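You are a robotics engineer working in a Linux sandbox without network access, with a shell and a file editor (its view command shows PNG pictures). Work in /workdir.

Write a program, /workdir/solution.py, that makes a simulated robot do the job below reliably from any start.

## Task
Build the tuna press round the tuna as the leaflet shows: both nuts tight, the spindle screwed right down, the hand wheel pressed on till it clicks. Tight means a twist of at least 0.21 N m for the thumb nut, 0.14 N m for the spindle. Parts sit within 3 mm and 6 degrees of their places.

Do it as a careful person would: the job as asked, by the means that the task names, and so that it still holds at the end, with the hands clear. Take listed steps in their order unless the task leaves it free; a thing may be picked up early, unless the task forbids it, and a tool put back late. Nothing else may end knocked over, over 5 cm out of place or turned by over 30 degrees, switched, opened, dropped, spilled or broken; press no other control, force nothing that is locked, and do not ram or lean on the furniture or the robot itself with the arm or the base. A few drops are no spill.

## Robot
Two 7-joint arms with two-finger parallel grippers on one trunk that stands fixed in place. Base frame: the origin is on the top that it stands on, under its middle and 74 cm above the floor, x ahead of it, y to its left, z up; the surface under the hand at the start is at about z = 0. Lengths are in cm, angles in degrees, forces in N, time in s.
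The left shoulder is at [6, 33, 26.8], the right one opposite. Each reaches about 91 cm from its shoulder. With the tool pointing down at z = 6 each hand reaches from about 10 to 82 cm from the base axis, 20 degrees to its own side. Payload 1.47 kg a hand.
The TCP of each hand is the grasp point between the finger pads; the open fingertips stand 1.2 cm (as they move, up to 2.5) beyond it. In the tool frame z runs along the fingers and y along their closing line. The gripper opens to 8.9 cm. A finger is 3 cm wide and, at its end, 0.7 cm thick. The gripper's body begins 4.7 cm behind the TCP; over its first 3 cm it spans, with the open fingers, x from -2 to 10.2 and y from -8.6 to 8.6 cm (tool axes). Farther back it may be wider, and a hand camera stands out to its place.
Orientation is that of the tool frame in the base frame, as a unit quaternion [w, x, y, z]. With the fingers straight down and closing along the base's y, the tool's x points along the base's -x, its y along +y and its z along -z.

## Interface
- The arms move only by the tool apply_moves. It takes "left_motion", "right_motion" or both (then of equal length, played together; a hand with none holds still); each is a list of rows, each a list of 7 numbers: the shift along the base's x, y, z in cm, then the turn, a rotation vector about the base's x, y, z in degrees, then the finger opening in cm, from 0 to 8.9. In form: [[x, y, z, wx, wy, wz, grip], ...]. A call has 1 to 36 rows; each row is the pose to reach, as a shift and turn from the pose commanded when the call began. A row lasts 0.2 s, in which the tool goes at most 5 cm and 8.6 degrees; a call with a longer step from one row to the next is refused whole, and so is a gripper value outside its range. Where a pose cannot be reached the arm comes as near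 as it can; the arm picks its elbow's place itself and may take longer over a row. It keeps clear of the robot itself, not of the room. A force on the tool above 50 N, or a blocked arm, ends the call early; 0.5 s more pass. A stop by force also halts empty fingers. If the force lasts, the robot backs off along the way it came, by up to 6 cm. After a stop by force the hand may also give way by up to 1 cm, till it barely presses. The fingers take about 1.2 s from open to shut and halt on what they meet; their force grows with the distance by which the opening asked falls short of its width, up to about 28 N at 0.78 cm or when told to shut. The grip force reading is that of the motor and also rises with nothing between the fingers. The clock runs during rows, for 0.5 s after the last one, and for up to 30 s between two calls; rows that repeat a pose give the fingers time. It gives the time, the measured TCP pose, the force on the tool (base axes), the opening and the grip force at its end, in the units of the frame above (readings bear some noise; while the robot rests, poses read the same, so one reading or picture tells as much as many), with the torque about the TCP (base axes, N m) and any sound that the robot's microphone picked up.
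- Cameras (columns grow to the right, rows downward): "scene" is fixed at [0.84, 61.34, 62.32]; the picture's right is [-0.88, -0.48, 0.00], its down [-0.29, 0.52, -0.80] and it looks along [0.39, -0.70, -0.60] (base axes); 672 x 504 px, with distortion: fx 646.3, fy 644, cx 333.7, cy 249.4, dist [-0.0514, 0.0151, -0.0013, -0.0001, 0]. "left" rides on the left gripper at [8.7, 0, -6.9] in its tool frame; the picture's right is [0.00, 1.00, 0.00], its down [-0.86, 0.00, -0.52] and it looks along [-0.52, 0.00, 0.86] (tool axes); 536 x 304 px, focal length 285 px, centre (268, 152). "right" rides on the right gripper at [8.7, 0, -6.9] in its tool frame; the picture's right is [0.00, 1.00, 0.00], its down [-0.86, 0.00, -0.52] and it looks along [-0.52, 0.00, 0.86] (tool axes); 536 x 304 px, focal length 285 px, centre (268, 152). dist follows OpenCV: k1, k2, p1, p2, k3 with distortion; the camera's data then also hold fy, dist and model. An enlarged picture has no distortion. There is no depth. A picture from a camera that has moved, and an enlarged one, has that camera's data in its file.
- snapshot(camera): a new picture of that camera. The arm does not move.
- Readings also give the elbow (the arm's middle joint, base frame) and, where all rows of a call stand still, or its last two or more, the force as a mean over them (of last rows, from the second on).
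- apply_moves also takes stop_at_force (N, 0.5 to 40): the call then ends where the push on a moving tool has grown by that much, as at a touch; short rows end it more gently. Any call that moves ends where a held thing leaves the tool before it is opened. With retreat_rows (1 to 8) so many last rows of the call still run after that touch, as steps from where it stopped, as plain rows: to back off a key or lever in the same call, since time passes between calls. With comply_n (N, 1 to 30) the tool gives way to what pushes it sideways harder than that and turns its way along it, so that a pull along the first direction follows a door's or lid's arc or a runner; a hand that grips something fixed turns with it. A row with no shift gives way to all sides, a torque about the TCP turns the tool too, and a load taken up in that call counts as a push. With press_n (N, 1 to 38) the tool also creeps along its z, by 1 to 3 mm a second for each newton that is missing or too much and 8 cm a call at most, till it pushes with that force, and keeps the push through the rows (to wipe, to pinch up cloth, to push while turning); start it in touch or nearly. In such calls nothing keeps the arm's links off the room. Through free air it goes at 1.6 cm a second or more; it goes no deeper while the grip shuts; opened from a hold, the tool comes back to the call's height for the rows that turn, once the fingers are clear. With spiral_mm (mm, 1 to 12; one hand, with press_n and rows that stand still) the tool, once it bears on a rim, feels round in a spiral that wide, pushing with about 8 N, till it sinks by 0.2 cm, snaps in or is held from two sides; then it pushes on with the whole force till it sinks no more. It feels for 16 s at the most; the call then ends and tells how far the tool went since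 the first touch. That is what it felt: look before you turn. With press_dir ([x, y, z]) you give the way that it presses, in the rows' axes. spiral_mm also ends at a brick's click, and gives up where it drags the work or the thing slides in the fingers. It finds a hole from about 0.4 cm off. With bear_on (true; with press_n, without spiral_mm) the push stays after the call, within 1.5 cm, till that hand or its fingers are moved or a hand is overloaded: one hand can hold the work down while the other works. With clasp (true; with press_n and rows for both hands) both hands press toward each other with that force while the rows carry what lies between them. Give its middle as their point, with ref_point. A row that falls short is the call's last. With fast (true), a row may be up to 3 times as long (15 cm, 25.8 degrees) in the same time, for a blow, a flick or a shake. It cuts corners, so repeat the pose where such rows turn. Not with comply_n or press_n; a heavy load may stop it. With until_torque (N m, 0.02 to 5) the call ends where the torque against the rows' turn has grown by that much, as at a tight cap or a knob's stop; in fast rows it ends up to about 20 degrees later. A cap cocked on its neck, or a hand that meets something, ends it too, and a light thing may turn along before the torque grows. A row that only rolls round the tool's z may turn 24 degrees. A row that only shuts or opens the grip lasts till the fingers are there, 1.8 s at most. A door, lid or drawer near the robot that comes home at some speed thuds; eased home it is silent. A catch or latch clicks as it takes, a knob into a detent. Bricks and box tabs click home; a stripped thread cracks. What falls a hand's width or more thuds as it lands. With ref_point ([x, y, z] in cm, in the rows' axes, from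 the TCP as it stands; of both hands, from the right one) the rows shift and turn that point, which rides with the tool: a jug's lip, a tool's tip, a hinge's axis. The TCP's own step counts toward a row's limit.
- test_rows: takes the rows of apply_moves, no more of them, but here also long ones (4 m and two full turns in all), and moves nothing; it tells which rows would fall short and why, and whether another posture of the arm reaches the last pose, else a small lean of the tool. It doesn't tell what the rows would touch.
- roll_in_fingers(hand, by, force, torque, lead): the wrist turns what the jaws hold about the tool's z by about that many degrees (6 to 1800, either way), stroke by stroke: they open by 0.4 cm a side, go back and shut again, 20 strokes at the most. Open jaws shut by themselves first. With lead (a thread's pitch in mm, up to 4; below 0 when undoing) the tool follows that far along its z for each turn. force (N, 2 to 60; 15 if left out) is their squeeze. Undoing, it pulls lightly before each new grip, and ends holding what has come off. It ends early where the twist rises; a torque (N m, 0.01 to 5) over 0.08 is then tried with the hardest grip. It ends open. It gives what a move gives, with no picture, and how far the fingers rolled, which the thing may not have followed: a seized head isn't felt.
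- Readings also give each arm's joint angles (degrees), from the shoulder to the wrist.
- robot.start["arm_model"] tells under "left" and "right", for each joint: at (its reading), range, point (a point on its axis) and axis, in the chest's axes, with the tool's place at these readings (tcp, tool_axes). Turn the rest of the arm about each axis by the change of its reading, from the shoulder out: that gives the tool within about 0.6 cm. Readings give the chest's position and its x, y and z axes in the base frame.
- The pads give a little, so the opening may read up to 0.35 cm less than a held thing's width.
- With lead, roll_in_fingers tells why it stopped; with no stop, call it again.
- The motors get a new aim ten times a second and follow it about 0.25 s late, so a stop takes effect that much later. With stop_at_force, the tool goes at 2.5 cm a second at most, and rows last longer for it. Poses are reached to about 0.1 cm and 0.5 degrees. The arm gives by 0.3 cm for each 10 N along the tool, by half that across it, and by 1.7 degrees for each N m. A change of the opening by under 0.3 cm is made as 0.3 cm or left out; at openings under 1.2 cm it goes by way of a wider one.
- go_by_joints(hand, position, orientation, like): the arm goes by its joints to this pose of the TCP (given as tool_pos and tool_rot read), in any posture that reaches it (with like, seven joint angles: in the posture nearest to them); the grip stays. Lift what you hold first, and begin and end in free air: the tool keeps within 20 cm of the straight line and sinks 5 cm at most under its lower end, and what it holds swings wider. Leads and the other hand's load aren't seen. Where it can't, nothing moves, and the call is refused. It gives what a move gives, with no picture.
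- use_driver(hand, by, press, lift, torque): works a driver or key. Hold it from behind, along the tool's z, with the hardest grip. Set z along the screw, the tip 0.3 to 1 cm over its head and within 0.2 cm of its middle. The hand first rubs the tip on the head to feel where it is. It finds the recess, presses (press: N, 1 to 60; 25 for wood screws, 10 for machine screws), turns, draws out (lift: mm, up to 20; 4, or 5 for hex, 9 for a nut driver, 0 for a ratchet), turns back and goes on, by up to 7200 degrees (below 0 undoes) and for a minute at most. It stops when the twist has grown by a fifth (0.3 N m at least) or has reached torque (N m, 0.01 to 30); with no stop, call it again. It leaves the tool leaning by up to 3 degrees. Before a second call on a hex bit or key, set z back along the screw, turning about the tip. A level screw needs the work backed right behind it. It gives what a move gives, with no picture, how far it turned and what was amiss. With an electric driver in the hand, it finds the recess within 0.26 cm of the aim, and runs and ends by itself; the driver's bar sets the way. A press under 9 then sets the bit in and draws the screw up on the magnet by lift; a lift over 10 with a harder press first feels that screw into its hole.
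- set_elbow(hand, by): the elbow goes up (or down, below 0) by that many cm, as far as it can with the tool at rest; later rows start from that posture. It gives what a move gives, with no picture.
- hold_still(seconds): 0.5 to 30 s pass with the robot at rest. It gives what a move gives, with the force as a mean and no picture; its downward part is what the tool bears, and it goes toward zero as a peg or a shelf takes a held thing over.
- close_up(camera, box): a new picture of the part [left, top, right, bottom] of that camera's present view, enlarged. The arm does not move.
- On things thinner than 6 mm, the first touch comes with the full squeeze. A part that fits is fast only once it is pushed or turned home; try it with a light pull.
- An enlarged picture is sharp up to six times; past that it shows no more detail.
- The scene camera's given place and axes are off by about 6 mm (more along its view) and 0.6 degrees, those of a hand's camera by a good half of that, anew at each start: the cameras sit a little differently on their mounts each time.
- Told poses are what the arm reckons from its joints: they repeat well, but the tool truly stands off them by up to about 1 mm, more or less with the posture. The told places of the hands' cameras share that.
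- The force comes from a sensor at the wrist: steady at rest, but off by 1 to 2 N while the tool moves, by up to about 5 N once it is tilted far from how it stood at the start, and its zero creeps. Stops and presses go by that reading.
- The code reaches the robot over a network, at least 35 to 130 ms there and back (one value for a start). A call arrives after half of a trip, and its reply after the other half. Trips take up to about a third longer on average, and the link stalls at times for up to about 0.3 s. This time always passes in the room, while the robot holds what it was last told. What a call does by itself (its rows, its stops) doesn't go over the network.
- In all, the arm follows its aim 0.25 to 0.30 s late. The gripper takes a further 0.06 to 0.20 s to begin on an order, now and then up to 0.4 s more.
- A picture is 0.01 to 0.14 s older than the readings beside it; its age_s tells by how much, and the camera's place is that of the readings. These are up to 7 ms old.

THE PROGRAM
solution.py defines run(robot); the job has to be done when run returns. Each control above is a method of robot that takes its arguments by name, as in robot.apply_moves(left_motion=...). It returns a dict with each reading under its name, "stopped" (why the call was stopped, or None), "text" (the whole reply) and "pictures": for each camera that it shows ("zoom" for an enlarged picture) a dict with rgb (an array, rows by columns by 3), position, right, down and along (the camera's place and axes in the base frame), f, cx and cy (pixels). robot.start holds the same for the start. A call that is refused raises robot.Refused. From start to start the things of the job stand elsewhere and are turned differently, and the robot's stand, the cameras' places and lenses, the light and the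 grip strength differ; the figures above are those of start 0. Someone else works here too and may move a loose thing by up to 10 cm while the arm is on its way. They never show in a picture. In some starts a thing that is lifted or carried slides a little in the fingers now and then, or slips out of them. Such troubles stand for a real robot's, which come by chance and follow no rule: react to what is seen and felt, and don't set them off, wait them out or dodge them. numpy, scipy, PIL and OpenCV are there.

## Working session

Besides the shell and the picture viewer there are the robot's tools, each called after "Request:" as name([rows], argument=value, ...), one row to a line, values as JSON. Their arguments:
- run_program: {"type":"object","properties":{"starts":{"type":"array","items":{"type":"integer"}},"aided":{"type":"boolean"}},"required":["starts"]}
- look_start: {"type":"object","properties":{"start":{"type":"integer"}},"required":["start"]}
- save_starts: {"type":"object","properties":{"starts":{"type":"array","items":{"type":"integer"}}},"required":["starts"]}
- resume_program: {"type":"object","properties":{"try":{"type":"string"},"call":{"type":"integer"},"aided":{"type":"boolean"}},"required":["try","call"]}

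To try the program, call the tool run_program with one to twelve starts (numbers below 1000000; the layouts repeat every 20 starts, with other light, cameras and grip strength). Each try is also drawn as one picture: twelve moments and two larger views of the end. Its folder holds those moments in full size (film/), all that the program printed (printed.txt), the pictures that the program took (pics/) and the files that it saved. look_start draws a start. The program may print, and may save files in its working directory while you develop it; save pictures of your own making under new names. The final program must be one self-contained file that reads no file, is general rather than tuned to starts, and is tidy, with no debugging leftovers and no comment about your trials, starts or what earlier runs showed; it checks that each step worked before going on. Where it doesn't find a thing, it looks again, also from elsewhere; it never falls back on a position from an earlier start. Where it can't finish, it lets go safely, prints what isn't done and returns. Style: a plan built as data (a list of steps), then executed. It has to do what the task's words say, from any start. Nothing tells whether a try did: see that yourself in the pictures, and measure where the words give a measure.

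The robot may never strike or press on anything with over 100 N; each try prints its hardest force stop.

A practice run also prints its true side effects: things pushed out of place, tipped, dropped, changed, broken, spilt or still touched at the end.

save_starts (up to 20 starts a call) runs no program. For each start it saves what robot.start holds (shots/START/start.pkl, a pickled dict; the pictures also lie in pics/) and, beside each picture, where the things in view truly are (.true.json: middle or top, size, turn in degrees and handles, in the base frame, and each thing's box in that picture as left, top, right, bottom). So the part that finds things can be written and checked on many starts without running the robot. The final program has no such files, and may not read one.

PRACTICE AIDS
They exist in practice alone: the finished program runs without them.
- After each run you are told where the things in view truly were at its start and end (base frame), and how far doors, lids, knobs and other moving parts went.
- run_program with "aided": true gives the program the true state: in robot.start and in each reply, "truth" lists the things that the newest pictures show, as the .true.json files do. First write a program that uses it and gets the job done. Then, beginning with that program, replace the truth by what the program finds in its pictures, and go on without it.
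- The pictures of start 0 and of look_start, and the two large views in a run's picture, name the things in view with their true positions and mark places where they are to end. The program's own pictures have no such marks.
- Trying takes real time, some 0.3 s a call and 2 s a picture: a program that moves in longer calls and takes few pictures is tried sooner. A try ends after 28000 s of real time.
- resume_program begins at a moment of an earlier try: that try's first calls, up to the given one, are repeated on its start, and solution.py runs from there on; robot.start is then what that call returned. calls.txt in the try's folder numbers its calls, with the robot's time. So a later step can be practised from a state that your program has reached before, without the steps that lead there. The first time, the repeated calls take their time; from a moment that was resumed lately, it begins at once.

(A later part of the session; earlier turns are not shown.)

```bash
cd /workdir; cat src/c_vision.py src/d_arm.py
```

```text
# ---------------------------------------------------------------------------- seeing

def ramp(value, low, high):
    return np.clip((value - low) / (high - low), 0.0, 1.0)


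def sample(image, uv):
    flat = uv.reshape(-1, 2).astype(np.float32)
    padded = np.resize(flat, (len(flat) // 1000 + 1, 1000, 2))
    values = cv2.remap(image, padded, None, cv2.INTER_LINEAR, borderMode=cv2.BORDER_CONSTANT)
    return values.reshape(-1, *image.shape[2:])[:len(flat)].reshape(uv.shape[:-1] + image.shape[2:])


def grid(middle, reach, step):
    """Points on the table in a square round the middle."""
    ticks = np.arange(-reach, reach + step / 2, step)
    return np.stack(np.meshgrid(middle[0] + ticks, middle[1] + ticks, [0.0]), -1).reshape(-1, 3)


# How well a pixel fits each paint, from 0 to 1, given the logarithms of its red, green and blue.
PAINTS = {
    "blue": lambda r, g, b: ramp(b - r, 0.3, 0.5),
    "red": lambda r, g, b: ramp(r - g - 1.5 * np.maximum(g - b, 0), 0.25, 0.45),
    "brass": lambda r, g, b: np.maximum(ramp(g - b, 0.45, 0.75), ramp(g, 5.2, 5.4) * (0.4 + 0.6 * ramp(g - b, 0.1, 0.3))),
    "flesh": lambda r, g, b: ramp(r - b, 0.2, 0.35) * ramp(g - b, 0.6, 0.45) * ramp(r - g, 0.6, 0.45) * ramp(r, 4.2, 4.8),
    "white": lambda r, g, b: ramp(abs(r - b), 0.32, 0.16) * ramp(g, 4.5, 4.9),
    "black": lambda r, g, b: ramp(abs(r - b), 0.4, 0.2) * ramp(g, 4.8, 4.4),
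    "metal": lambda r, g, b: 0.5 + 0.5 * ramp(abs(r - b), 0.32, 0.16),
    "light": lambda r, g, b: (g + b) / 2,
    "any": lambda r, g, b: np.ones_like(r),
}


class View:
    """A picture with its camera. mount corrects the told camera pose, tint the colour cast."""

    def __init__(self, picture, mount, tint):
        self.image = np.asarray(picture["rgb"], np.float32) / np.float32(tint)
        self.size = np.array(self.image.shape[1::-1])
        self.f = picture["f"]
        self.centre = np.array([picture["cx"], picture["cy"]]) - 0.5
        self.told = Pose(np.array(picture["position"], float),
                         np.array([picture["right"], picture["down"], picture["along"]], float).T)
        self.smooth = cv2.GaussianBlur(self.image, (0, 0), 0.8)
        self.screens = []       # solids, with their pose, that may stand in front of what is sought
        self.by_colour = 1.0    # how much the paint counts beside the edges
        self.blank([])
        self.correct(mount)

    def correct(self, mount):
        self.camera = self.told @ Pose(mount[:3], turn(mount[3:]))

    def blank(self, known):
        """Leaves the known solids, each set with its pose, out of the search for other things."""
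        self.unknown = np.ones(self.image.shape[:2], np.float32)
        for solids, where in known:
            for solid in solids:
                corners = np.int32(self.project(where.to_world(solid.skin(0.6))))
                cv2.fillConvexPoly(self.unknown, cv2.convexHull(corners), 0)
        self.unknown = cv2.erode(self.unknown, np.ones((5, 5)))
        self.fields = {}

    def project(self, points):
        q = self.camera.to_local(points)
        return self.centre + self.f * q[..., :2] / np.maximum(q[..., 2:], 1.0)

    def shows(self, uv, border=3):
        inside = (uv > border) & (uv < self.size - 1 - border)
        return inside[..., 0] & inside[..., 1]

    def scale(self, point):
        """Pixels to the centimetre at that point."""
        return self.f / max(self.camera.to_local(point)[2], 1.0)

    def normals(self, points, tangents):
        along = unit(self.project(points + 0.01 * tangents) - self.project(points))
        return np.stack([along[..., 1], -along[..., 0]], -1)

    def grain(self, blur):
        """The direction of the edges, as a doubled angle, with a length of up to one."""
        blur = round(2 * max(blur, 1.0)) / 2
        if blur not in self.fields:
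            image = np.log(cv2.GaussianBlur(self.image, (0, 0), 0.7 * blur) + 25)
            gx, gy = (cv2.Sobel(image, -1, *d) * blur / 8 for d in ((1, 0), (0, 1)))
            tensor = np.dstack([(gx * gx - gy * gy).mean(2), (2 * gx * gy).mean(2), (gx * gx + gy * gy).mean(2)])
            tensor = cv2.GaussianBlur(tensor, (0, 0), 0.5 * blur)
            strength = np.sqrt(tensor[..., 2:])
            self.fields[blur] = tensor[..., :2] / (strength + 1e-4) / (strength + 0.035) * self.unknown[..., None]
        return self.fields[blur]

    def paint(self, name):
        if name not in self.fields:
            self.fields[name] = np.float32(PAINTS[name](*np.log(self.smooth + 6).transpose(2, 0, 1)) * self.unknown)
        return self.fields[name]

    def sees(self, part, pose, points):
        """Which of the part's points neither the part itself nor one of the screens hides."""
        seen = in_sight(part.solids, points, pose.to_local(self.camera.pos), min(part.span, 14))
        points = pose.to_world(points)
        for solids, where in self.screens:
            seen &= in_sight(solids, where.to_local(points), where.to_local(self.camera.pos), 14)
        return seen

    def outline(self, part, pose):
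        """The part's edges that show: points, tangents and weights, in the part's frame."""
        eye = pose.to_local(self.camera.pos)
        edges = [edge for solid in part.solids for edge in solid.edges(eye)]
        points, tangents = (np.vstack([edge[k] for edge in edges]) for k in (0, 1))
        weights = np.concatenate([np.full(len(edge[0]), edge[2]) for edge in edges])
        seen = self.sees(part, pose, points)
        return points[seen], tangents[seen], weights[seen]

    def read_off(self, image, points, shifts):
        """The image's values at the points under each of the shifts, and which are in the frame."""
        q = np.float32(self.camera.to_local(points)).T[:, None] + np.float32(shifts @ self.camera.rot).T[:, :, None]
        zoom = np.float32(self.f) / np.maximum(q[2], 1)
        u, v = (q[k] * zoom + np.float32(self.centre[k]) for k in (0, 1))
        width, height = self.size.tolist()
        return cv2.remap(image, u, v, cv2.INTER_LINEAR), (u > 1) & (v > 1) & (u < width - 2) & (v < height - 2)

    def likeness(self, part, pose, shifts, blur):
        """For each shift of the pose: how like the part the picture is, and the share that it shows."""
        if part is SPINDLE and pose.lean > 70:
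            return self.glint(part, pose, shifts)
        points, tangents, weights = self.outline(part, pose)
        if not len(points):
            return np.zeros((2, len(shifts)))
        points = pose.to_world(points)
        nx, ny = self.normals(points, tangents @ pose.rot.T).T
        doubled = np.float32(np.column_stack([nx * nx - ny * ny, 2 * nx * ny]) * weights[:, None])
        grain, shown = self.read_off(self.grain(blur * self.scale(points.mean(0))), points, shifts)
        share = shown @ np.float32(weights)
        score = np.maximum(grain.reshape(len(shifts), -1) @ doubled.ravel(), 0) / (share + 1e-6)
        skin = part.skin[distance(part.solids, part.skin + 0.1 * pose.rot[2]) > 0.03]
        skin = skin[::len(skin) // 60 + 1]
        skin = skin[self.sees(part, pose, skin)]
        if len(skin) and self.by_colour:
            fitting, shown = self.read_off(self.paint(part.paint), pose.to_world(skin), shifts)
            score *= 1 - self.by_colour * (1 - (fitting.sum(1) + 0.7) / (shown.sum(1) + 1))
        return np.array([score, share / weights.sum()])

    def glint(self, part, pose, shifts):
        """The likeness of a polished part on its side: it shines where it faces the camera."""
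        facing = unit(pose.to_local(self.camera.pos) * [1, 1, 0])
        z, w = np.stack(np.meshgrid(spread(-0.7, part.height + 0.7, 0.25), spread(-1.6, 1.6, 0.25))).reshape(2, -1)
        radius = np.max([s.outer * (s.z0 <= z) * (z < s.z1) for s in part.solids], axis=0)
        bulge = np.sqrt(np.maximum(radius ** 2 - w ** 2, 0))
        points = z[:, None] * UP + w[:, None] * np.cross(UP, facing) + bulge[:, None] * facing
        shine = (bulge / (radius + 1e-6)) ** 6
        light, shown = self.read_off(self.paint("light"), pose.to_world(points), shifts)
        light = np.clip(light - np.median(light, axis=1, keepdims=True), 0, 0.7)
        score = light @ np.float32(unit(shine - shine.mean())) / np.sqrt(len(z) * (light.var(1) + 0.004))
        return np.array([np.maximum(score, 0) ** 2, shown.all(1)])

    def promise(self, part, places):
        """A quick guess whether the part could lie at each of the places: edges and paint are near."""
        size = int(part.radius * self.scale(self.camera.pos * [1, 1, 0]) / 2) * 4 + 1
        edgy = cv2.dilate(np.linalg.norm(self.grain(1.5), axis=2), np.ones((size + 4, size + 4)))
        painted = cv2.dilate(cv2.blur(self.paint(part.paint), (size // 2, size // 2)), np.ones((size, size)))
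        uv = self.project(places)
        return (sample(edgy, uv) > 0.4) & (sample(painted, uv) > 0.4)

    def scan(self, part, rot, places, step):
        """The likeness for the part, turned by rot, with its middle at each of many places."""
        result = np.zeros((2, len(places)))
        near = np.flatnonzero(self.shows(self.project(places), -10))
        tiles = np.floor(places[near, :2] / (60 * step)) @ [1, 1000]
        for tile in np.unique(tiles):
            chosen = near[tiles == tile]
            middle = places[chosen].mean(0)
            result[:, chosen] = self.likeness(part, Pose(middle - rot @ part.middle, rot), places[chosen] - middle, 0.6 * step)
        return result

    def trace(self, points, tangents, reach):
        """Looks across each edge point for the picture's own edge: its place, normal and strength."""
        uv, n = self.project(points), self.normals(points, tangents)
        s = np.arange(-reach - 1.0, reach + 1.01, 0.5)
        across = uv[:, None] + s[:, None] * n[:, None]
        along = (n @ [[0, 1], [-1, 0]])[:, None]
        profile = np.mean([sample(self.smooth, across + k * along) for k in (-1.5, 0, 1.5)], axis=0)
        slope = np.linalg.norm(profile[:, 2:] - profile[:, :-2], axis=2)
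        before, here, after = slope[:, :-2], slope[:, 1:-1], slope[:, 2:]
        peaks = here * (here >= before) * (here > after)
        i, k = np.arange(len(uv)), np.argmax(peaks * np.exp(-(s[2:-2] / reach) ** 2), axis=1)
        a, b, c = before[i, k], here[i, k], after[i, k]
        offset = s[2:-2][k] + 0.25 * (a - c) / np.minimum(a - 2 * b + c, -1e-3) * (peaks[i, k] > 0)
        return uv + offset[:, None] * n, n, ramp(peaks[i, k], 2.0, 12.0) * self.shows(uv, reach + 3)


def pooled(results):
    """One score from the likeness and the share shown in each of several views."""
    scores, shares = np.moveaxis(np.array(results), 1, 0)
    return np.sum(scores * shares, axis=0) / np.maximum(shares.sum(0), 0.8)


def best_match(views, part, poses, shifts, blur):
    """The best score among the poses with each of the shifts, and the pose that has it."""
    scores = np.array([pooled([view.likeness(part, pose, shifts, blur) for view in views]) for pose in poses])
    i, k = np.unravel_index(np.argmax(scores), scores.shape)
    return scores[i, k], poses[i].shifted(shifts[k])


def score_at(views, part, pose):
    return best_match(views, part, [pose], np.zeros((1, 3)), 0.08)[0]


def fit(views, part, pose_of, count, reaches=(0.25, 0.15, 0.1), prior=0.05):
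    """Finds the count parameters of pose_of that lay the part's edges on those in the views."""
    x = np.zeros(count)
    for reach in reaches:
        pose, found = pose_of(x), []
        for view in views:
            points, tangents, weights = view.outline(part, pose)
            scale = view.scale(pose.to_world(part.middle))
            uv, n, strength = view.trace(pose.to_world(points), tangents @ pose.rot.T, max(2.0, reach * scale))
            found.append((view, points, uv, n / scale / (0.4 * reach), weights * strength))

        def misfit(x):
            pose, terms = pose_of(x), [prior * x]
            for view, points, uv, n, weights in found:
                errors = np.sum((view.project(pose.to_world(points)) - uv) * n, axis=1)
                terms.append(np.sign(errors) * np.sqrt(weights * np.log1p(errors ** 2)))
            return np.concatenate(terms)

        x = least_squares(misfit, x, max_nfev=20, xtol=1e-4).x
    return x


# ---------------------------------------------------------------------------- the arms

WIDE_OPEN = 8.9
CAMERA = Pose(np.array([8.7, 0.0, -6.9]), turn([0, -31.1, 0]) @ turn([0, 0, 90]))
FRAME, FOCAL = np.array([536, 304]), 285.0
BODY = (Box((-2.6, -5.2, -8), (2.6, 5.2, -4.7)), Box((-3.8, -5.2, -16), (3.8, 5.2, -8)),
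        Box((-6.1, -2, -12.2), (-3.8, 2, -8.2)), Box((3.8, -1, -13), (8, 1, -8.5)),
        Box((7, -1.8, -10), (10.6, 1.8, -6.2)), Tube(5.5, -28, -16))


def fingertips(opening):
    """How far the fingertips stand beyond the TCP; they swing on links 5.5 cm long."""
    return np.sqrt(5.5 ** 2 - (opening / 2 - 0.9) ** 2) - 3.0


def fingers(opening):
    """The fingers with their links, as boxes in the tool frame."""
    tip, inner = fingertips(opening), opening / 2
    sections = ((1.55, 0.85, 0, 4.2), (1.25, 1.6, 0.9, 4.2), (1.5, 2.2, 3.8, 5), (1.5, 3.6, 4.9, 6), (1.5, 5.2, 5.8, 9))
    return tuple(Box((-x, min(side * inner, side * (inner + thick)), tip - end), (x, max(side * inner, side * (inner + thick)), tip - begin))
                 for x, thick, begin, end in sections for side in (-1, 1))


@lru_cache(maxsize=None)
def hand_skin(opening):
    return np.vstack([box.skin(0.4 if k < 4 else 0.9) for k, box in enumerate(fingers(opening))] + [s.skin(1.2) for s in BODY])


class Slipped(Trouble):
    """The held part has left the fingers."""


class Refused(Trouble):
    """The robot finds no way to a pose."""


class Arm:
    """One arm with its hand and camera: what it last read, and the moves that it can make."""

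    def __init__(self, robot, side):
        self.robot, self.side = robot, side
        start = robot.start
        chest = Pose(np.array(start["chest position"]), np.array(start["chest axes"]).T)
        model = start["arm_model"][side]
        self.zero, self.limits = np.array(model["at"]), np.array(model["range"])
        self.pivots = chest.to_world(model["point"])
        self.axes = unit(model["axis"]) @ chest.rot.T
        self.tool = chest @ Pose(np.array(model["tcp"]), turn(rotvec(np.array(model["tool_axes"]).T)))
        self.read(start)
        self.aim, self.grip = self.pose, WIDE_OPEN
        self.mount, self.tint = np.zeros(6), np.ones(3)
        self.press = None       # the press's frame as this arm reckons it
        self.load = None        # the thing in the fingers
        self.held = None        # its pose in the tool frame
        self.width = 0.0        # its width between the fingers
        self.parked = False
        self.yaws = (-135, 45) if side == "left" else (135, -45)    # these fit between the rods

    def read(self, reply):
        w, x, y, z = reply[f"{self.side}_tool_rot"]
        self.pose = Pose(np.array(reply[f"{self.side}_tool_pos"]), Rotation.from_quat([x, y, z, w]).as_matrix())
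        self.joints = np.array(reply[f"{self.side}_joint angles"])
        self.force = np.array(reply[f"{self.side}_ft_force"])
        self.torque = np.array(reply[f"{self.side}_wrist_torque"])
        self.opening = reply[f"{self.side}_opening"]
        self.stopped = reply.get("stopped") or ""
        return reply

    def chain(self, joints):
        """The tool's pose at these joint angles, and the pivots and axes of the joints."""
        frame, pivots, axes = Pose(np.zeros(3)), [], []
        for pivot, axis, rot in zip(self.pivots, self.axes, turn(self.axes * (joints - self.zero)[:, None])):
            pivots.append(frame.to_world(pivot))
            axes.append(frame.rot @ axis)
            frame = frame @ Pose(pivot - rot @ pivot, rot)
        return frame @ self.tool, np.array(pivots), np.array(axes)

    def posture(self, pose):
        """Joint angles for the pose with the elbow straight above the arm's line, or None."""
        sense = np.sign(self.axes[0][2])
        azimuth = bearing(pose.pos - 20 * pose.axis - self.pivots[0])
        upright = swing(pose.axis, -UP) @ pose.rot
        joints = np.array([azimuth * sense, -10, 0, 115, 0, 75, wrap((azimuth - bearing(upright[:, 0])) * sense)])
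        free = [0, 1, 3, 4, 5, 6]
        for _ in range(40):
            tool, pivots, axes = self.chain(joints)
            error = np.r_[pose.pos - tool.pos, 20 * np.radians(rotvec(pose.rot @ tool.rot.T))]
            if np.linalg.norm(error) < 0.02:
                inside = np.all((joints > self.limits[:, 0] + 5) & (joints < self.limits[:, 1] - 5))
                return joints if inside and min(joints[3], 2 * joints[5]) > 24 else None
            jacobian = np.hstack([np.cross(axes, tool.pos - pivots), 20 * axes])[free].T
            change = np.degrees(np.linalg.solve(jacobian.T @ jacobian + np.eye(6), jacobian.T @ error))
            joints[free] += change * min(1.0, 20 / np.abs(change).max())
        return None

    def forearm(self, joints):
        """Points on the middle line of the forearm."""
        pivots = self.chain(joints)[1]
        return np.linspace(pivots[3], pivots[5], 8)

    def shape(self):
        """Points on the hand and on what it holds, in the tool frame."""
        hand = hand_skin(round(self.opening, 1))
        return np.vstack([hand, self.held.to_world(self.load.part.skin)]) if self.load else hand

    def swing_to(self, pose, halvings=2):
        """Goes to the pose by the joints, which also brings the elbow in; a long way in stages."""
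        joints = self.posture(pose)
        if joints is None:
            raise Refused(f"the {self.side} hand does not reach {pose.pos.round(1)}")
        x, y, z, w = Rotation.from_matrix(pose.rot).as_quat().tolist()
        self.parked = False
        try:
            reply = self.read(self.robot.go_by_joints(hand=self.side, position=pose.pos.tolist(),
                                                      orientation=[w, x, y, z], like=joints.tolist()))
        except self.robot.Refused as refusal:
            note('refused', refusal, self.joints.round(), joints.round())
            if not halvings:
                raise Refused(f"the {self.side} arm cannot go there: {refusal}") from None
            self.swing_to(self.chain((self.joints + joints) / 2)[0], halvings - 1)
            return self.swing_to(pose, halvings - 1)
        self.aim = self.pose if reply["stopped"] else pose
        return self.must_pass(reply)

    def move(self, pose=None, grip=None, step=4.0, rest=0, **options):
        """Goes straight to the pose, step cm a row, and stays there for rest more rows."""
        pose = pose or self.aim
        self.grip = self.grip if grip is None else float(np.clip(grip, 0, WIDE_OPEN))
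        self.parked = False
        while True:
            way = np.r_[pose.pos - self.aim.pos, rotvec(pose.rot @ self.aim.rot.T)]
            count = int(max(1, np.ceil(np.linalg.norm(way[:3]) / step), np.ceil(np.linalg.norm(way[3:]) / 8)))
            shares = np.arange(1, min(count, 36 - rest) + 1) / count
            rows = [[*(way * share).tolist(), self.grip] for share in np.r_[shares, [shares[-1]] * rest]]
            reply = self.read(self.robot.apply_moves(**{f"{self.side}_motion": rows}, **options))
            stopped, share = self.stopped, shares[-1]
            if "row's line" in stopped:
                share = (self.pose.pos - self.aim.pos) @ way[:3] / max(way[:3] @ way[:3], 1e-6)
            self.aim = Pose(self.aim.pos + share * way[:3], turn(share * way[3:]) @ self.aim.rot)
            if stopped and "row's line" not in stopped:
                self.aim = self.pose
            self.must_hold(reply)
            if stopped or share == 1:
                return reply

    def go(self, pose=None, **options):
        """A move that is to meet nothing."""
        self.must_pass(self.move(pose, **options))

    def feel_to(self, pose, step, force):
        """Goes slowly to the pose, or till it touches something. True if it got there."""
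        free = self.force
        for _ in range(4):
            if not self.move(pose, step=step, stop_at_force=force)["stopped"]:
                return True
            onward = np.clip(pose.pos - self.aim.pos, -0.1, 0.1)
            self.move(self.aim.shifted(onward), rest=2)
            if np.linalg.norm(self.force - free) > 1.5:
                break
        return np.linalg.norm(pose.pos - self.pose.pos) < 0.2

    def must_hold(self, reply):
        if self.load and ("left the tool" in self.stopped or self.opening < self.width - 0.9):
            raise Slipped(f"the {self.load.part.name} slipped out of the fingers")

    def must_pass(self, reply):
        self.must_hold(reply)
        if reply["stopped"]:
            raise Trouble(f"the {self.side} hand was stopped: {reply['stopped']}")

    def wait(self):
        self.must_hold(self.read(self.robot.hold_still(seconds=0.5)))

    def view(self, box):
        """A picture of that part of the camera's frame, once the arm has come to rest."""
        self.wait()
        picture = self.robot.close_up(camera=self.side, box=[int(v) for v in box])["pictures"]["zoom"]
        view = View(picture, self.mount, self.tint)
        view.screens = [(fingers(min(self.opening, WIDE_OPEN)), self.pose)]
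        return view

    def view_of(self, points, margin):
        """A close-up that holds the points, with margin cm round them."""
        q = (self.pose @ CAMERA).to_local(points)
        uv = FRAME / 2 + FOCAL * q[:, :2] / q[:, 2:]
        size = FRAME * np.clip(np.max((np.ptp(uv, axis=0) + 2 * margin * FOCAL / q[:, 2].mean()) / FRAME), 0.2, 1)
        corner = np.clip((uv.min(0) + uv.max(0) - size) / 2, 0, FRAME - size)
        return self.view([*corner, *(corner + size)])
```

```bash
cd /workdir; cat src/e_bench.py src/f_grips.py
```

```text
# ---------------------------------------------------------------------------- what is where

@dataclass(eq=False)
class Thing:
    part: Part
    pose: Pose = None       # None while it is not known
    seat: Pose = None       # where it sits in the press's frame, once it is built in
    fallen: bool = False    # it may lie in any way
    doubts: list = field(default_factory=list)  # poses at which a close look did not find it

    @property
    def middle(self):
        return self.pose.to_world(self.part.middle)


def low_point(part, rot):
    """How far the part reaches below its middle when it is turned by rot."""
    lean = np.radians(angle_between(rot[:, 2], UP))
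    return max(s.outer * np.sin(lean) + (part.height / 2 - z) * np.cos(lean)
               for s in part.solids if isinstance(s, Tube) for z in (0 if s is part.solids[0] else s.z0, s.z1)) \
        if lean > 0.01 else part.height / 2


class Bench:
    """The press, its board and the loose things round it."""

    def __init__(self, press, arms):
        self.press = press
        self.posts = tuple(Tube(10.5, 0, 36, x=arm.pivots[0][0], y=arm.pivots[0][1]) for arm in arms)
        self.leaflet = press @ LEAFLET_STAND
        self.things = []

    def off(self, box, places):
        """How far the places lie outside the outline of a box of the press's frame."""
        return box.distance(self.press.to_local(places) * [1, 1, 0] + box.high[2] * UP - 1e-3 * UP)

    def ground(self, places):
        return np.select([self.off(PLINTH, places) <= 0, self.off(BOARD, places) <= 0], [PLINTH_TOP, BOARD_TOP], 0.0)

    def others(self, skip=None):
        return [thing for thing in self.things if thing.pose and thing is not skip]

    def screens(self, thing):
        """What may hide the thing from a camera."""
        near = [other for other in self.others(thing) if np.linalg.norm(other.middle - thing.middle) < 16]
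        return [(RODS + PRESS.solids[:1], self.press)] + [(other.part.solids, other.pose) for other in near]

    def clearance(self, points, skip=None, posts=True):
        """For each point, the distance (up to 8) to anything but the flat tops and the thing to skip."""
        fixed = [((*PRESS.solids, CUP, *PINS, *BRIDGE_RESTS, *WALLS), self.press), (LEAFLET.solids, self.leaflet),
                 (self.posts if posts else (), at(0, 0, 0))]
        middle = (points.min(0) + points.max(0)) / 2
        reach = np.linalg.norm(points.max(0) - middle) + 8
        least = np.full(len(points), 8.0)
        for solids, where in fixed + [(thing.part.solids, thing.pose) for thing in self.others(skip)]:
            near = [solid for solid in solids if solid.distance(where.to_local(middle)) < reach]
            if near:
                least = np.minimum(least, distance(near, where.to_local(points)))
        return least

    def headroom(self, points):
        return distance((TABLE, BOARD), self.press.to_local(points)).min()

    def free_spots(self, thing):
        """A few roomy places on the board, not far from the thing."""
        places = grid(self.press.pos, 36, 2.0) + BOARD_TOP * UP
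        inside = [self.off(BOARD, places + 5 * heading(side)) <= 0 for side in range(0, 360, 90)]
        places = places[np.all(inside, axis=0)]
        merit = self.clearance(places + UP, thing) - 0.08 * np.linalg.norm(places - thing.middle, axis=1)
        merit -= np.maximum(20 - distance(self.posts, places + UP), 0)
        spots = []
        for _ in range(3):
            spots.append(places[np.argmax(merit)])
            merit[np.linalg.norm(places - spots[-1], axis=1) < 8] = -np.inf
        return spots

    def attitudes(self, part, places, fallen):
        """The ways in which the part may rest: how likely, a rotation, and where its middle can then be."""
        ground, off_board = self.ground(places), self.off(BOARD, places)
        if part is BRIDGE:
            on_rests = np.linalg.norm(places - self.press.to_world([16.5, -25.5, 0]), axis=1) < 2
            ground = np.where(on_rests, BRIDGE_REST_TOP, ground)
        spins = np.arange(0, part.repeat, 6 if fallen or part is not BRIDGE else 180) if part.repeat else [0]
        rots = [(1.0, self.press.rot @ turn((90 + spin) * UP)) for spin in spins]
        if part is SPINDLE or fallen and part.waist:
            yaws = range(0, 180, 6) if part is SPACER else range(0, 360, 20)
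            rots += [(1.0 if part.height > 2 * part.radius else 0.8, swing(UP, heading(yaw))) for yaw in yaws]
        if part is NUT or fallen and part is WHEEL:
            rots += [(0.85, turn([180, 0, 0]) @ turn(spin * UP)) for spin in spins]
        for odds, rot in rots:
            yield odds, rot, places + (ground + low_point(part, rot))[:, None] * UP
        if part is SLEEVE or fallen and part.radius > 2:
            for side in range(0, 360, 90):
                out = self.press.rot @ heading(side)
                beside = (off_board > 0) & (self.off(BOARD, places - 4 * out) <= 0)
                for lean in (15, 22):
                    rot = turn(lean * np.cross(UP, out))
                    yield 1.0, rot, places[beside] + low_point(part, rot) * UP

    def sighting(self, thing, views):
        """The best score and pose for the thing in the views, where nothing else is known to be."""
        part, fallen = thing.part, thing.fallen
        known = [(LEAFLET.solids, self.leaflet), (RODS, self.press)] + [(other.part.solids, other.pose) for other in self.others(thing)]
        for view in views:
            view.blank(known)
        places = grid(self.press.pos, 60, 0.25)
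        middles = places + (self.ground(places) + min(part.height, 4 * part.radius) / 2)[:, None] * UP
        places = places[np.any([view.promise(part, middles) for view in views], axis=0)]
        behind = self.leaflet.to_local(places + part.height / 2 * UP)
        free = (behind[:, 2] > 1) | (np.abs(behind[:, 1]) > 21 + part.height / 2)
        free &= distance(self.posts, places + UP) > 0
        free &= (self.off(PLINTH, places) > part.radius / 2) | fallen & (self.off(PLINTH, places) <= 0)
        free &= (part in (SPINDLE, NUT)) | (np.linalg.norm(self.press.to_local(places) - [CUP.x, CUP.y, 0], axis=1) > CUP.outer)
        best = 0.0, None
        for odds, rot, middles in self.attitudes(part, places[free], fallen):
            if len(middles):
                scores = odds * pooled([view.scan(part, rot, middles, 0.25) for view in views])
                for doubt in thing.doubts:
                    if angle_between(doubt.axis, rot[:, 2]) < 45:
                        scores *= np.where(np.linalg.norm(middles - doubt.to_world(part.middle), axis=1) < 1.5, 0.8, 1.0)
                if scores.max() > best[0]:
                    best = scores.max(), Pose(middles[np.argmax(scores)] - rot @ part.middle, rot)
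        return best

    def update(self, views):
        """Checks the loose things against the views, and looks for those that are not where they were."""
        loose = [thing for thing in self.things if thing.seat is None]
        for thing in loose:
            if thing.pose:
                score = best_match(views, thing.part, [thing.pose], grid([0, 0], 0.4, 0.2), 0.15)[0]
                note('still there', thing.part.name, score)
                thing.pose = thing.pose if score > 1.2 * thing.part.clear else None
        for thing in loose:
            if thing.pose is None:
                score, pose = self.sighting(thing, views)
                note('spot', thing.part.name, score, pose and pose.to_world(thing.part.middle), pose and pose.lean)
                thing.pose = pose if score > 0.85 * thing.part.clear else None

    def place_leaflet(self, views):
        shifts = np.arange(-10, 10.1, 0.25)[:, None] * self.press.rot[:, 1]
        self.leaflet = best_match(views, LEAFLET, [self.press @ LEAFLET_STAND], shifts, 0.2)[1]


# ---------------------------------------------------------------------------- choosing a grip

TOPPLED = 35.0      # a thing that leans by more than this has to be stood up first
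FOREARM = 6.5       # radius


@dataclass(frozen=True)
class Hold:
    tool: Pose          # in the frame of the part
    width: float
    margin: float       # by how much the fingers are wider as they come
    tilt: float = 0.0
    penalty: float = 0.0


@dataclass(frozen=True)
class Grip:
    arm: Arm
    hold: Hold
    turned: np.ndarray  # about how the tool is turned where it lets go
    spot: np.ndarray    # where it sets the part down


def holds_from_above(thing, tilts=(0, 12, -12, 24, -24)):
    """Holds for a part that stands on its foot, or on its head."""
    part, flipped = thing.part, thing.pose.lean > 90
    stance = Pose(part.height * UP, turn([180, 0, 0])) if flipped else at(0, 0, 0)
    spins = (0, 180) if part is BRIDGE else np.arange(22.5, 360, 45 if part is WHEEL else 15)
    for tilt, spin in product(tilts, spins):
        rot = pointing_down(spin, tilt)
        contact = ((0.2 if flipped else part.tips) + 0.6 + np.sin(np.radians(abs(tilt)))) * UP
        tool = Pose(contact - (fingertips(part.width) - 0.6) * rot[:, 2], rot)
        yield Hold(stance @ tool, part.width, 2.4, tilt, abs(tilt) / 12)


def slanted_holds(thing):
    """Holds for a quarter turn, with the part's waist near the tips and more or less near a corner."""
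    part, pose, holds = thing.part, thing.pose, []
    for (k, tilt), (aside, deep) in product(enumerate((50, 58, 42, -35, -42)), ((0.5, 0.75), (0.9, 0.6), (1.2, 0.3), (-0.6, 0.6), (-1.1, 0.6))):
        for yaw in range(0, 360, 30) if pose.lean > 150 else [bearing(-tilt * pose.axis)]:
            rot = pointing_down(yaw, tilt)
            tool = Pose(pose.to_world(part.waist * UP) - rot @ [-aside * np.sign(tilt), 0, fingertips(part.width) - deep], rot)
            holds.append(Hold(pose.inverse() @ tool, part.width, 1.6, tilt, 0.3 * k + abs(aside) - deep + 0.25))
    return sorted(holds, key=lambda hold: hold.penalty)


def level_holds(thing):
    """Holds for moving a lying part as it is: across it at several places, or by its ends."""
    part, pose = thing.part, thing.pose
    places = [(part.height / 2, aside, part.height, 90) for aside in (0, 1, -1) if part.height < 7]
    for z in np.arange(0.25, part.height + 0.8, 1.05):
        widest = max((s for s in part.solids if s.z0 - 1.8 < z < s.z1 + 1.8), key=lambda s: s.outer)
        if min(widest.z1, z + 1.5) - max(widest.z0, z - 1.5) > 0.65:
            places.append((z, 0, 2 * widest.outer, 0))
    holds = []
    for (z, aside, width, across), back, margin in product(places, (0, 180), (1.6, 0.9)):
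        rot = pointing_down(bearing(pose.axis) + across + back)
        tool = Pose(pose.to_world(z * UP) + rot @ [aside, 0, 0.7 - fingertips(width)], rot)
        penalty = 0.15 * abs(z - part.height / 2) + across / 300 + abs(aside) / 2 + 1.6 - margin
        holds.append(Hold(pose.inverse() @ tool, width, margin, 0.0, penalty))
    return sorted(holds, key=lambda hold: hold.penalty)


def setting_down(part, held, turned, spot):
    """The tool's pose, turned about so, that rests the held part squarely on the spot."""
    axis = turned @ held.axis
    if abs(axis[2]) < 0.7:
        squared, height = axis * [1, 1, 0], part.radius
    else:
        squared, height = (UP, part.waist) if axis[2] > 0 else (-UP, part.height - part.waist)
    turned = swing(axis, squared) @ turned
    return Pose(spot + height * UP - turned @ held.to_world(part.waist * UP), turned)


class Planner:
    """Chooses an arm and a hold with which a thing can be both taken and set down."""

    def __init__(self, bench, arms):
        self.bench, self.arms = bench, arms
        self.failed = []    # grips to avoid from now on

    def room(self, pose, hold, margin, skip, back):
        """How clear the hand stays on its way along back to the pose."""
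        if self.bench.headroom(pose.to_world(hand_skin(hold.width))) < 0.12:
            return -1.0
        hand = pose.to_world(hand_skin(round(min(hold.width + margin, WIDE_OPEN), 1)))
        return min(self.bench.clearance(hand + far * back, skip).min() for far in (0, 3, 7))

    def reach(self, arm, pose):
        """The joint angles for the pose, if the arm gets there freely and can leave it upward."""
        joints = arm.posture(pose)
        if joints is None or arm.posture(pose.shifted(12 * UP)) is None:
            return None
        return joints if self.bench.clearance(arm.forearm(joints), posts=False).min() > FOREARM + 1 else None

    def choose(self, thing, holds, puts, skip):
        """The best grip, or None. puts(arm, hold) lists the ways to set down: cost, turn and spot."""
        best, least = None, np.inf
        for hold in holds:
            if hold.penalty + 0.6 > least:
                break
            take = thing.pose @ hold.tool
            room = self.room(take, hold, hold.margin, skip, -take.axis)
            for arm in self.arms if room > 0.1 else ():
                joints = self.reach(arm, take)
                if joints is None:
                    continue
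                cost = hold.penalty + max(1.5 - room, 2.6 - 4 * room, 0) + 0.012 * abs(joints[3] - 135) + 0.001 * abs(joints[6])
                cost += sum(grip.arm is arm and angle_between(grip.hold.tool.rot[:, 0], hold.tool.rot[:, 0]) < 40 for grip in self.failed)
                for extra, turned, spot in puts(arm, hold):
                    put = setting_down(thing.part, hold.tool.inverse(), turned, spot)
                    there = self.reach(arm, put) if cost + extra + 0.1 < least else None
                    if there is not None:
                        total = cost + extra + 0.003 * abs(there[3] - 135) + 0.001 * np.abs(there - joints)[4:].sum()
                        room_there = self.room(put, hold, 1.0, skip, UP) if total < least else -1.0
                        total += max(1.5 - 3 * room_there, 0)
                        if room_there > 0.1 and total < least:
                            best, least = Grip(arm, hold, turned, spot), total
        return best

    def for_building_in(self, thing, seat, screwed):
        def puts(arm, hold):
            yaws = (90, -90) if thing.part is BRIDGE else (*arm.yaws, *np.add(arm.yaws, 90))
            return [(0.4 * (k > 1), arm.press.rot @ pointing_down(yaw, hold.tilt), arm.press.to_world(seat)) for k, yaw in enumerate(yaws)]

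        holds = holds_from_above(thing, (0,)) if screwed else holds_from_above(thing)
        return self.choose(thing, holds, puts, thing)

    def for_shifting(self, thing):
        """Takes a standing thing to a free spot."""
        def puts(arm, hold):
            return [(0.0, pointing_down(yaw, hold.tilt), spot) for spot in spots for yaw in (0, 90, -90)]

        spots = self.bench.free_spots(thing)
        return self.choose(thing, holds_from_above(thing), puts, thing)

    def for_turning(self, thing, skip):
        """A quarter turn toward upright. The spindle goes into its holder, which also serves as a stand."""
        def puts(arm, hold):
            tilt = hold.tilt - 90 * np.sign(hold.tilt)
            return [(cost, pointing_down(yaw, tilt), spot) for cost, spot in spots for yaw in range(0, 360, 30)]

        holder = self.bench.press.to_world([CUP.x, CUP.y, CUP.z1])
        spots = [(0.0, spot) for spot in self.bench.free_spots(skip)[:2]]
        if thing.part is SPINDLE:
            spots = [(0.0, holder - (CUP.z1 - CUP.z0) * UP)]
        elif thing.part is NUT and self.bench.clearance(holder[None] + 2 * UP, skip)[0] > 2:
            spots = [(0.0, holder)]
        return self.choose(thing, slanted_holds(thing), puts, skip)

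    def for_freeing(self, thing):
        """Takes a toppled thing to where there is room to turn it."""
        if thing.pose.lean > 150:
            return self.for_shifting(thing)
        for spot, by in product(self.bench.free_spots(thing), (0, 45, -45, 90, -90, 135, -135, 180)):
            rot = turn(by * UP) @ thing.pose.rot
            there = Thing(thing.part, Pose(spot + thing.part.radius * UP - thing.part.waist * rot[:, 2], rot))
            if self.for_turning(there, thing):
                grip = self.choose(thing, level_holds(thing), lambda arm, hold: [(0.0, rot @ hold.tool.rot, spot)], thing)
                if grip:
                    return grip
        return None
```

```bash
cd /workdir; sed -n 1,270p src/g_job.py
```

```text
# ---------------------------------------------------------------------------- the plan

@dataclass(frozen=True)
class Step:
    """Builds in one part. Heights are those of its foot, in the frame of the press."""
    part: Part
    meets: float            # where it may first touch
    rests: float            # where it comes to rest by its own weight
    y: float = 0.0
    over: Part = None       # the part with which it is lined up, if not the press itself
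    soft: bool = False      # it may touch the tuna
    home: float = 0.0       # where it ends, if it is screwed or pressed on from there
    lead: float = 0.0       # mm a turn
    torque: float = 0.0     # N m, with a margin over what counts as tight


PLAN = [
    Step(DISH, meets=4.75, rests=PLINTH_TOP),
    Step(BLOCK, meets=6.2, rests=4.6, over=DISH),
    Step(TUNA, meets=6.7, rests=6.7, over=BLOCK, soft=True),
    Step(SLEEVE, meets=9.7, rests=4.6, over=BLOCK, soft=True),
    Step(PLUNGER, meets=10.95, rests=9.7, over=SLEEVE, soft=True),
    Step(SPACER, meets=ROD_TOP, rests=PLINTH_TOP, y=ROD_OFFSET),
    Step(SPACER, meets=ROD_TOP, rests=PLINTH_TOP, y=-ROD_OFFSET),
    Step(BRIDGE, meets=ROD_TOP, rests=13.5),
    Step(NUT, meets=ROD_TOP, rests=15.45, y=ROD_OFFSET, home=14.7, lead=1.25, torque=0.3),
    Step(NUT, meets=ROD_TOP, rests=15.45, y=-ROD_OFFSET, home=14.7, lead=1.25, torque=0.3),
    Step(SPINDLE, meets=15.3, rests=14.75, over=BRIDGE, home=13.2, lead=4.0, torque=0.2),
    Step(WHEEL, meets=18.0, rests=17.6, over=SPINDLE, home=16.75),
]

# Parts that are easy to tell come first, so that nothing else is looked for where they are.
SEARCH_ORDER = (BRIDGE, DISH, BLOCK, TUNA, SLEEVE, PLUNGER, WHEEL, NUT, SPACER, SPINDLE)
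SURVEY_ROWS = (42, 29, 16, 3, -10, -23, -36)
ATTEMPTS = 18       # for one step, counting each search, each grip and each recovery
# Where to try next when a part lands on a rim: along the fingers' pads, where it is less sure, and across.
SEARCH_OFFSETS = ((0.13, 0), (-0.13, 0), (0, 0.13), (0, -0.13), (0.26, 0.05), (-0.26, -0.05), (0.15, -0.17), (-0.15, 0.17),
                  (0.15, 0.2), (-0.15, -0.2), (0.39, 0), (-0.39, 0), (0.52, 0), (-0.52, 0), (0.65, 0), (-0.65, 0))


# ---------------------------------------------------------------------------- doing it

def overhead(place, height):
    """The tool's pose that has the camera at that height over the place, looking nearly down."""
    rot = pointing_down(-90, 21)
    return Pose(place * [1, 1, 0] + height * UP - rot @ CAMERA.pos, rot)


class Job:
    def __init__(self, robot):
        self.robot = robot
        self.left, self.right = self.arms = [Arm(robot, side) for side in ("left", "right")]
        self.bench = self.planner = None
        self.grip = None        # the one in use
        self.taken_at = None    # the tool's pose as it took its load
        self.done = []          # steps

    # ------------------------------------------------------------------------ getting about

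    def travel(self, arm, goal):
        """Takes the hand to the goal from above, no higher over the things than it has to."""
        def raised(pose, floor):
            """The pose with all of the hand above the floor, as far as the arm reaches, and its joints."""
            for by in np.arange(max(floor - pose.to_world(shape)[:, 2].min(), 0), -0.1, -2.5):
                joints = arm.posture(pose.shifted(by * UP))
                if joints is not None:
                    return pose.shifted(by * UP), joints
            return pose, arm.posture(pose)

        def room(joints):
            points = arm.chain(joints)[0].to_world(shape[::3])
            return min(self.bench.clearance(points, arm.load).min(), points[:, 2].min() - 9)

        shape = arm.shape()
        for floor in (12.5, 15, 17.5, 20, 23, 26, 30, 35):
            (start, first), (end, last) = raised(arm.aim, floor), raised(goal, floor)
            first = arm.joints if first is None else first
            if last is None or room(first) < 0.4:
                continue
            least = min(room(first) - 0.1, 1.2)
            if all(room(joints) > least for joints in np.linspace(first, last, 4 + int(np.abs(last - first).max() / 2.5))):
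                if start.pos[2] > arm.aim.pos[2] + 0.1:
                    arm.go(start, step=2.5)
                arm.swing_to(end)
                if end.pos[2] > goal.pos[2] + 0.01:
                    arm.go(goal, step=2.5)
                return
        raise Refused(f"the {arm.side} hand finds no free way")

    def park(self, arm):
        if not arm.parked:
            place = self.bench.press.to_world([15, -43, 44]) if arm is self.right else np.array([36.0, 40, 36])
            self.travel(arm, Pose(place, pointing_down(0)))
            arm.parked = True

    def bring(self, arm, goal):
        self.park(self.right if arm is self.left else self.left)
        self.travel(arm, goal)

    # ------------------------------------------------------------------------ finding things

    def find_press(self):
        self.right.swing_to(Pose(np.array([44.0, -42, 36]), pointing_down(0)))
        for x, y in ((34, -12), (34, 12), (46, -4), (28, -4)):
            self.left.swing_to(overhead(np.array([x, y, 0.0]), 44))
            view = self.left.view([0, 0, *FRAME])
            places = grid([x, y + 8], 26, 0.25) + (PLINTH_TOP + RING.height / 2) * UP
            ring = places[np.argmax(pooled([view.scan(RING, np.eye(3), places, 0.25)]))]
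            poses = [at(*ring[:2], 0, yaw) for yaw in range(-45, 46, 3)]
            score, press = best_match([view], PRESS, poses, grid([0, 0], 0.5, 0.25), 0.2)
            note('press', score, press.pos, press.yaw)
            if score > PRESS.clear:
                self.bench = Bench(press, self.arms)
                self.planner = Planner(self.bench, self.arms)
                return
        raise Trouble("the press is not to be seen")

    def calibrate(self, arm):
        """Looks at the press from all round to learn how the camera sits and where the press is."""
        press, views = self.bench.press, []
        one, other = arm.yaws
        for y, z, yaw in ((8, 22, one), (0, 24, one), (0, 9, one), (0, 9, other), (0, 24, other), (-8, 22, other)):
            self.bring(arm, press @ Pose(np.array([0.0, y, z]), pointing_down(yaw)))
            views.append(arm.view_of(press.to_world(PRESS.skin), 1.0))

        def pose_of(x):
            for view in views:
                view.correct(x[3:])
            return press @ at(x[0], x[1], 0, x[2])

        x = fit(views, PRESS, pose_of, 9, reaches=(0.8, 0.6, 0.4, 0.25, 0.15, 0.1), prior=0.5)
        arm.press, arm.mount = pose_of(x), x[3:]
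        marble = np.median(sample(views[1].smooth, views[1].project(grid(press.pos, 3.5, 0.1) + PLINTH_TOP * UP)), axis=0)
        arm.tint = marble / marble.mean()
        note('calib', arm.side, x, arm.press.pos, arm.press.yaw, score_at(views, PRESS, arm.press))
        if score_at(views, PRESS, arm.press) < PRESS.clear:
            raise Trouble(f"the {arm.side} camera does not make out the press")

    def survey(self, rows, x=8):
        """Pictures from high over the board, one for each y of the press's frame."""
        views = []
        for y in rows:
            arm = self.left if y > -4 else self.right
            place = overhead(self.bench.press.to_world([x, y, 0]), 44)
            if arm.posture(place) is not None:
                self.bring(arm, place)
                views.append(arm.view([86, 0, 450, 206]))
        return views

    def take_stock(self):
        self.find_press()
        self.calibrate(self.left)
        self.bench.press = self.left.press
        views = self.survey(SURVEY_ROWS[:4])
        self.calibrate(self.right)
        views += self.survey(SURVEY_ROWS[4:])
        self.bench.place_leaflet(views)
        self.bench.things = [Thing(part) for part in SEARCH_ORDER for step in PLAN if step.part is part]
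        self.bench.update(views)

    def search(self, thing):
        """Looks all over the bench again, and from elsewhere too if the thing does not show."""
        for x in (8, -6, 20):
            self.bench.update(self.survey(SURVEY_ROWS, x))
            if thing.pose:
                return
            thing.fallen = True
        raise Hopeless(f"the {thing.part.name} is not to be seen")

    def look_at(self, arm, thing, reach=1.2):
        """The thing's pose by a close look at where it is thought to be, or None if it is not there."""
        part, pose = thing.part, thing.pose
        view = arm.view_of(pose.to_world(part.skin), reach + 0.5)
        view.screens += self.bench.screens(thing)
        view.by_colour = 0.5
        lying, leaning = TOPPLED < pose.lean < 150, 5 < pose.lean <= TOPPLED

        def moved(pose, shift, by):
            middle, rot = pose.to_world(part.middle), turn(by)
            return Pose(middle + shift + rot @ (pose.pos - middle), rot @ pose.rot)

        spins = np.arange(-24, 25, 4) if lying or part is WHEEL else np.arange(-4, 5, 1) if part is BRIDGE else [0]
        poses = [moved(pose, 0, spin * UP) for spin in spins]
        if leaning:
            poses = [moved(pose, 0, [a, b, 0]) for a, b in product((-8, -4, 0, 4, 8), repeat=2)]
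        elif lying:
            poses += [moved(pose, 0, 180 * UP) for pose in poses if part is not SPACER and part is not SLEEVE]
        elif part is NUT:
            poses.append(moved(pose, 0, [180, 0, 0]))
        score, pose = best_match([view], part, poses, grid([0, 0], reach, 0.1), 0.1)

        def pose_of(x):
            return moved(pose, [x[0], x[1], 0], 10 * x[2:] * [leaning, leaning, lying or part.repeat > 0])

        if score > part.clear and not (lying and part is SPINDLE):
            pose = pose_of(fit([view], part, pose_of, 5))
        note('look', part.name, score, pose.to_world(part.middle), pose.lean, bearing(pose.axis) if pose.lean > 5 else pose.yaw, view=view, show=(part, pose))
        return pose if score > part.clear else None

    def look_in_hand(self, arm):
        """Looks whether the held part has slid down in the fingers, and allows for it."""
        part, expected = arm.load.part, arm.pose @ arm.held
        view = arm.view_of(expected.to_world(part.skin), 0.8)
        view.by_colour = 0.0
        score, pose = best_match([view], part, [expected], np.arange(-1.5, 0.21, 0.04)[:, None] * UP, 0.06)
        note('in hand', part.name, score, score_at([view], part, expected), pose.pos - expected.pos, view=view, show=(part, pose))
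        if score > max(0.25, 1.15 * score_at([view], part, expected)):
            arm.held = arm.pose.inverse() @ pose

    # ------------------------------------------------------------------------ handling

    def fetch(self, thing, grip):
        """Takes the thing with that grip. False if a close look shows that it needs another."""
        part, arm, hold, expected = thing.part, grip.arm, grip.hold, thing.pose
        self.grip = grip
        self.planner.failed.append(grip)
        take = expected @ hold.tool
        rise = expected.to_world(part.skin)[:, 2].max() + 3 - take.to_world(hand_skin(hold.width))[:, 2].min()
        note('fetch', part.name, arm.side, 'tilt', hold.tilt, 'width', hold.width, 'yaw', take.yaw, 'to', self.bench.press.to_local(grip.spot))
        arm.go(grip=hold.width + hold.margin)
        self.bring(arm, take.shifted(rise * take.axis / take.axis[2]))
        thing.pose = self.look_at(arm, thing)
        if thing.pose is None:
            thing.doubts.append(expected)
            self.planner.failed.pop()
            raise Trouble(f"the {part.name} is not where it was")
        take = thing.pose @ hold.tool
        if angle_between(expected.axis, thing.pose.axis) > 30 or self.planner.room(take, hold, hold.margin, thing, -take.axis) < 0.05:
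            self.planner.failed.pop()
            return False
        arm.go(take.shifted((rise - 2) * take.axis / take.axis[2]))
        if not arm.feel_to(take, 0.4, 3):
            raise Trouble(f"the fingers meet something on their way to the {part.name}")
        arm.go(grip=hold.width - part.squeeze)
        arm.wait()
        note('gripped', arm.opening, arm.force, arm.pose.pos - take.pos)
        if not -0.8 < arm.opening - hold.width < 0.3:
            raise Trouble(f"the fingers did not get the {part.name}")
        self.planner.failed.pop()
        along = (arm.pose.inverse() @ thing.pose).pos * [1, 0, 1]
        arm.load, arm.held, arm.width = thing, Pose(along + hold.tool.inverse().pos * [0, 1, 0], hold.tool.rot.T), hold.width
        self.taken_at = arm.aim
        arm.go(arm.aim.shifted(2 * UP), step=0.7)
        return True

    def resting(self, grip, spot):
        """The tool's pose with the held part resting on the spot; the bridge lies along the rods."""
        arm, part = grip.arm, grip.arm.load.part
        pose = setting_down(part, arm.held, grip.turned, spot)
        if part is BRIDGE:
            skew = wrap(2 * ((pose @ arm.held).yaw - arm.press.yaw - 90)) / 2
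            pose = setting_down(part, arm.held, turn(-skew * UP) @ pose.rot, spot)
        return pose

    def lower(self, grip, spot, meets=0.0, soft=False):
        """Lowers the held part till it rests on the spot, feeling its way in from meets cm higher."""
        arm, part = grip.arm, grip.arm.load.part
        self.bring(arm, self.resting(grip, spot).shifted((meets + 2.5) * UP))
        arm.wait()
        free, pace, offsets, deepest = arm.force, 0.06 if soft else 0.12, iter(SEARCH_OFFSETS), np.inf
        if meets:
            self.look_in_hand(arm)
        goal = self.resting(grip, spot)
        arm.move(goal.shifted((meets + 1.5) * UP), step=0.3, stop_at_force=2.5)
        arm.move(goal.shifted((meets + 1.0) * UP + (arm.aim.pos - arm.pose.pos) * [0.7, 0.7, 0]), step=2 * pace, stop_at_force=2.5)
        note('  over', arm.pose.pos - goal.pos, rotvec(arm.pose.rot @ goal.rot.T))
        for _ in range(45):
            arm.move(arm.aim.shifted(-min(arm.pose.pos[2] - goal.pos[2] + 0.15, 35 * pace) * UP), step=pace, stop_at_force=2.5)
```

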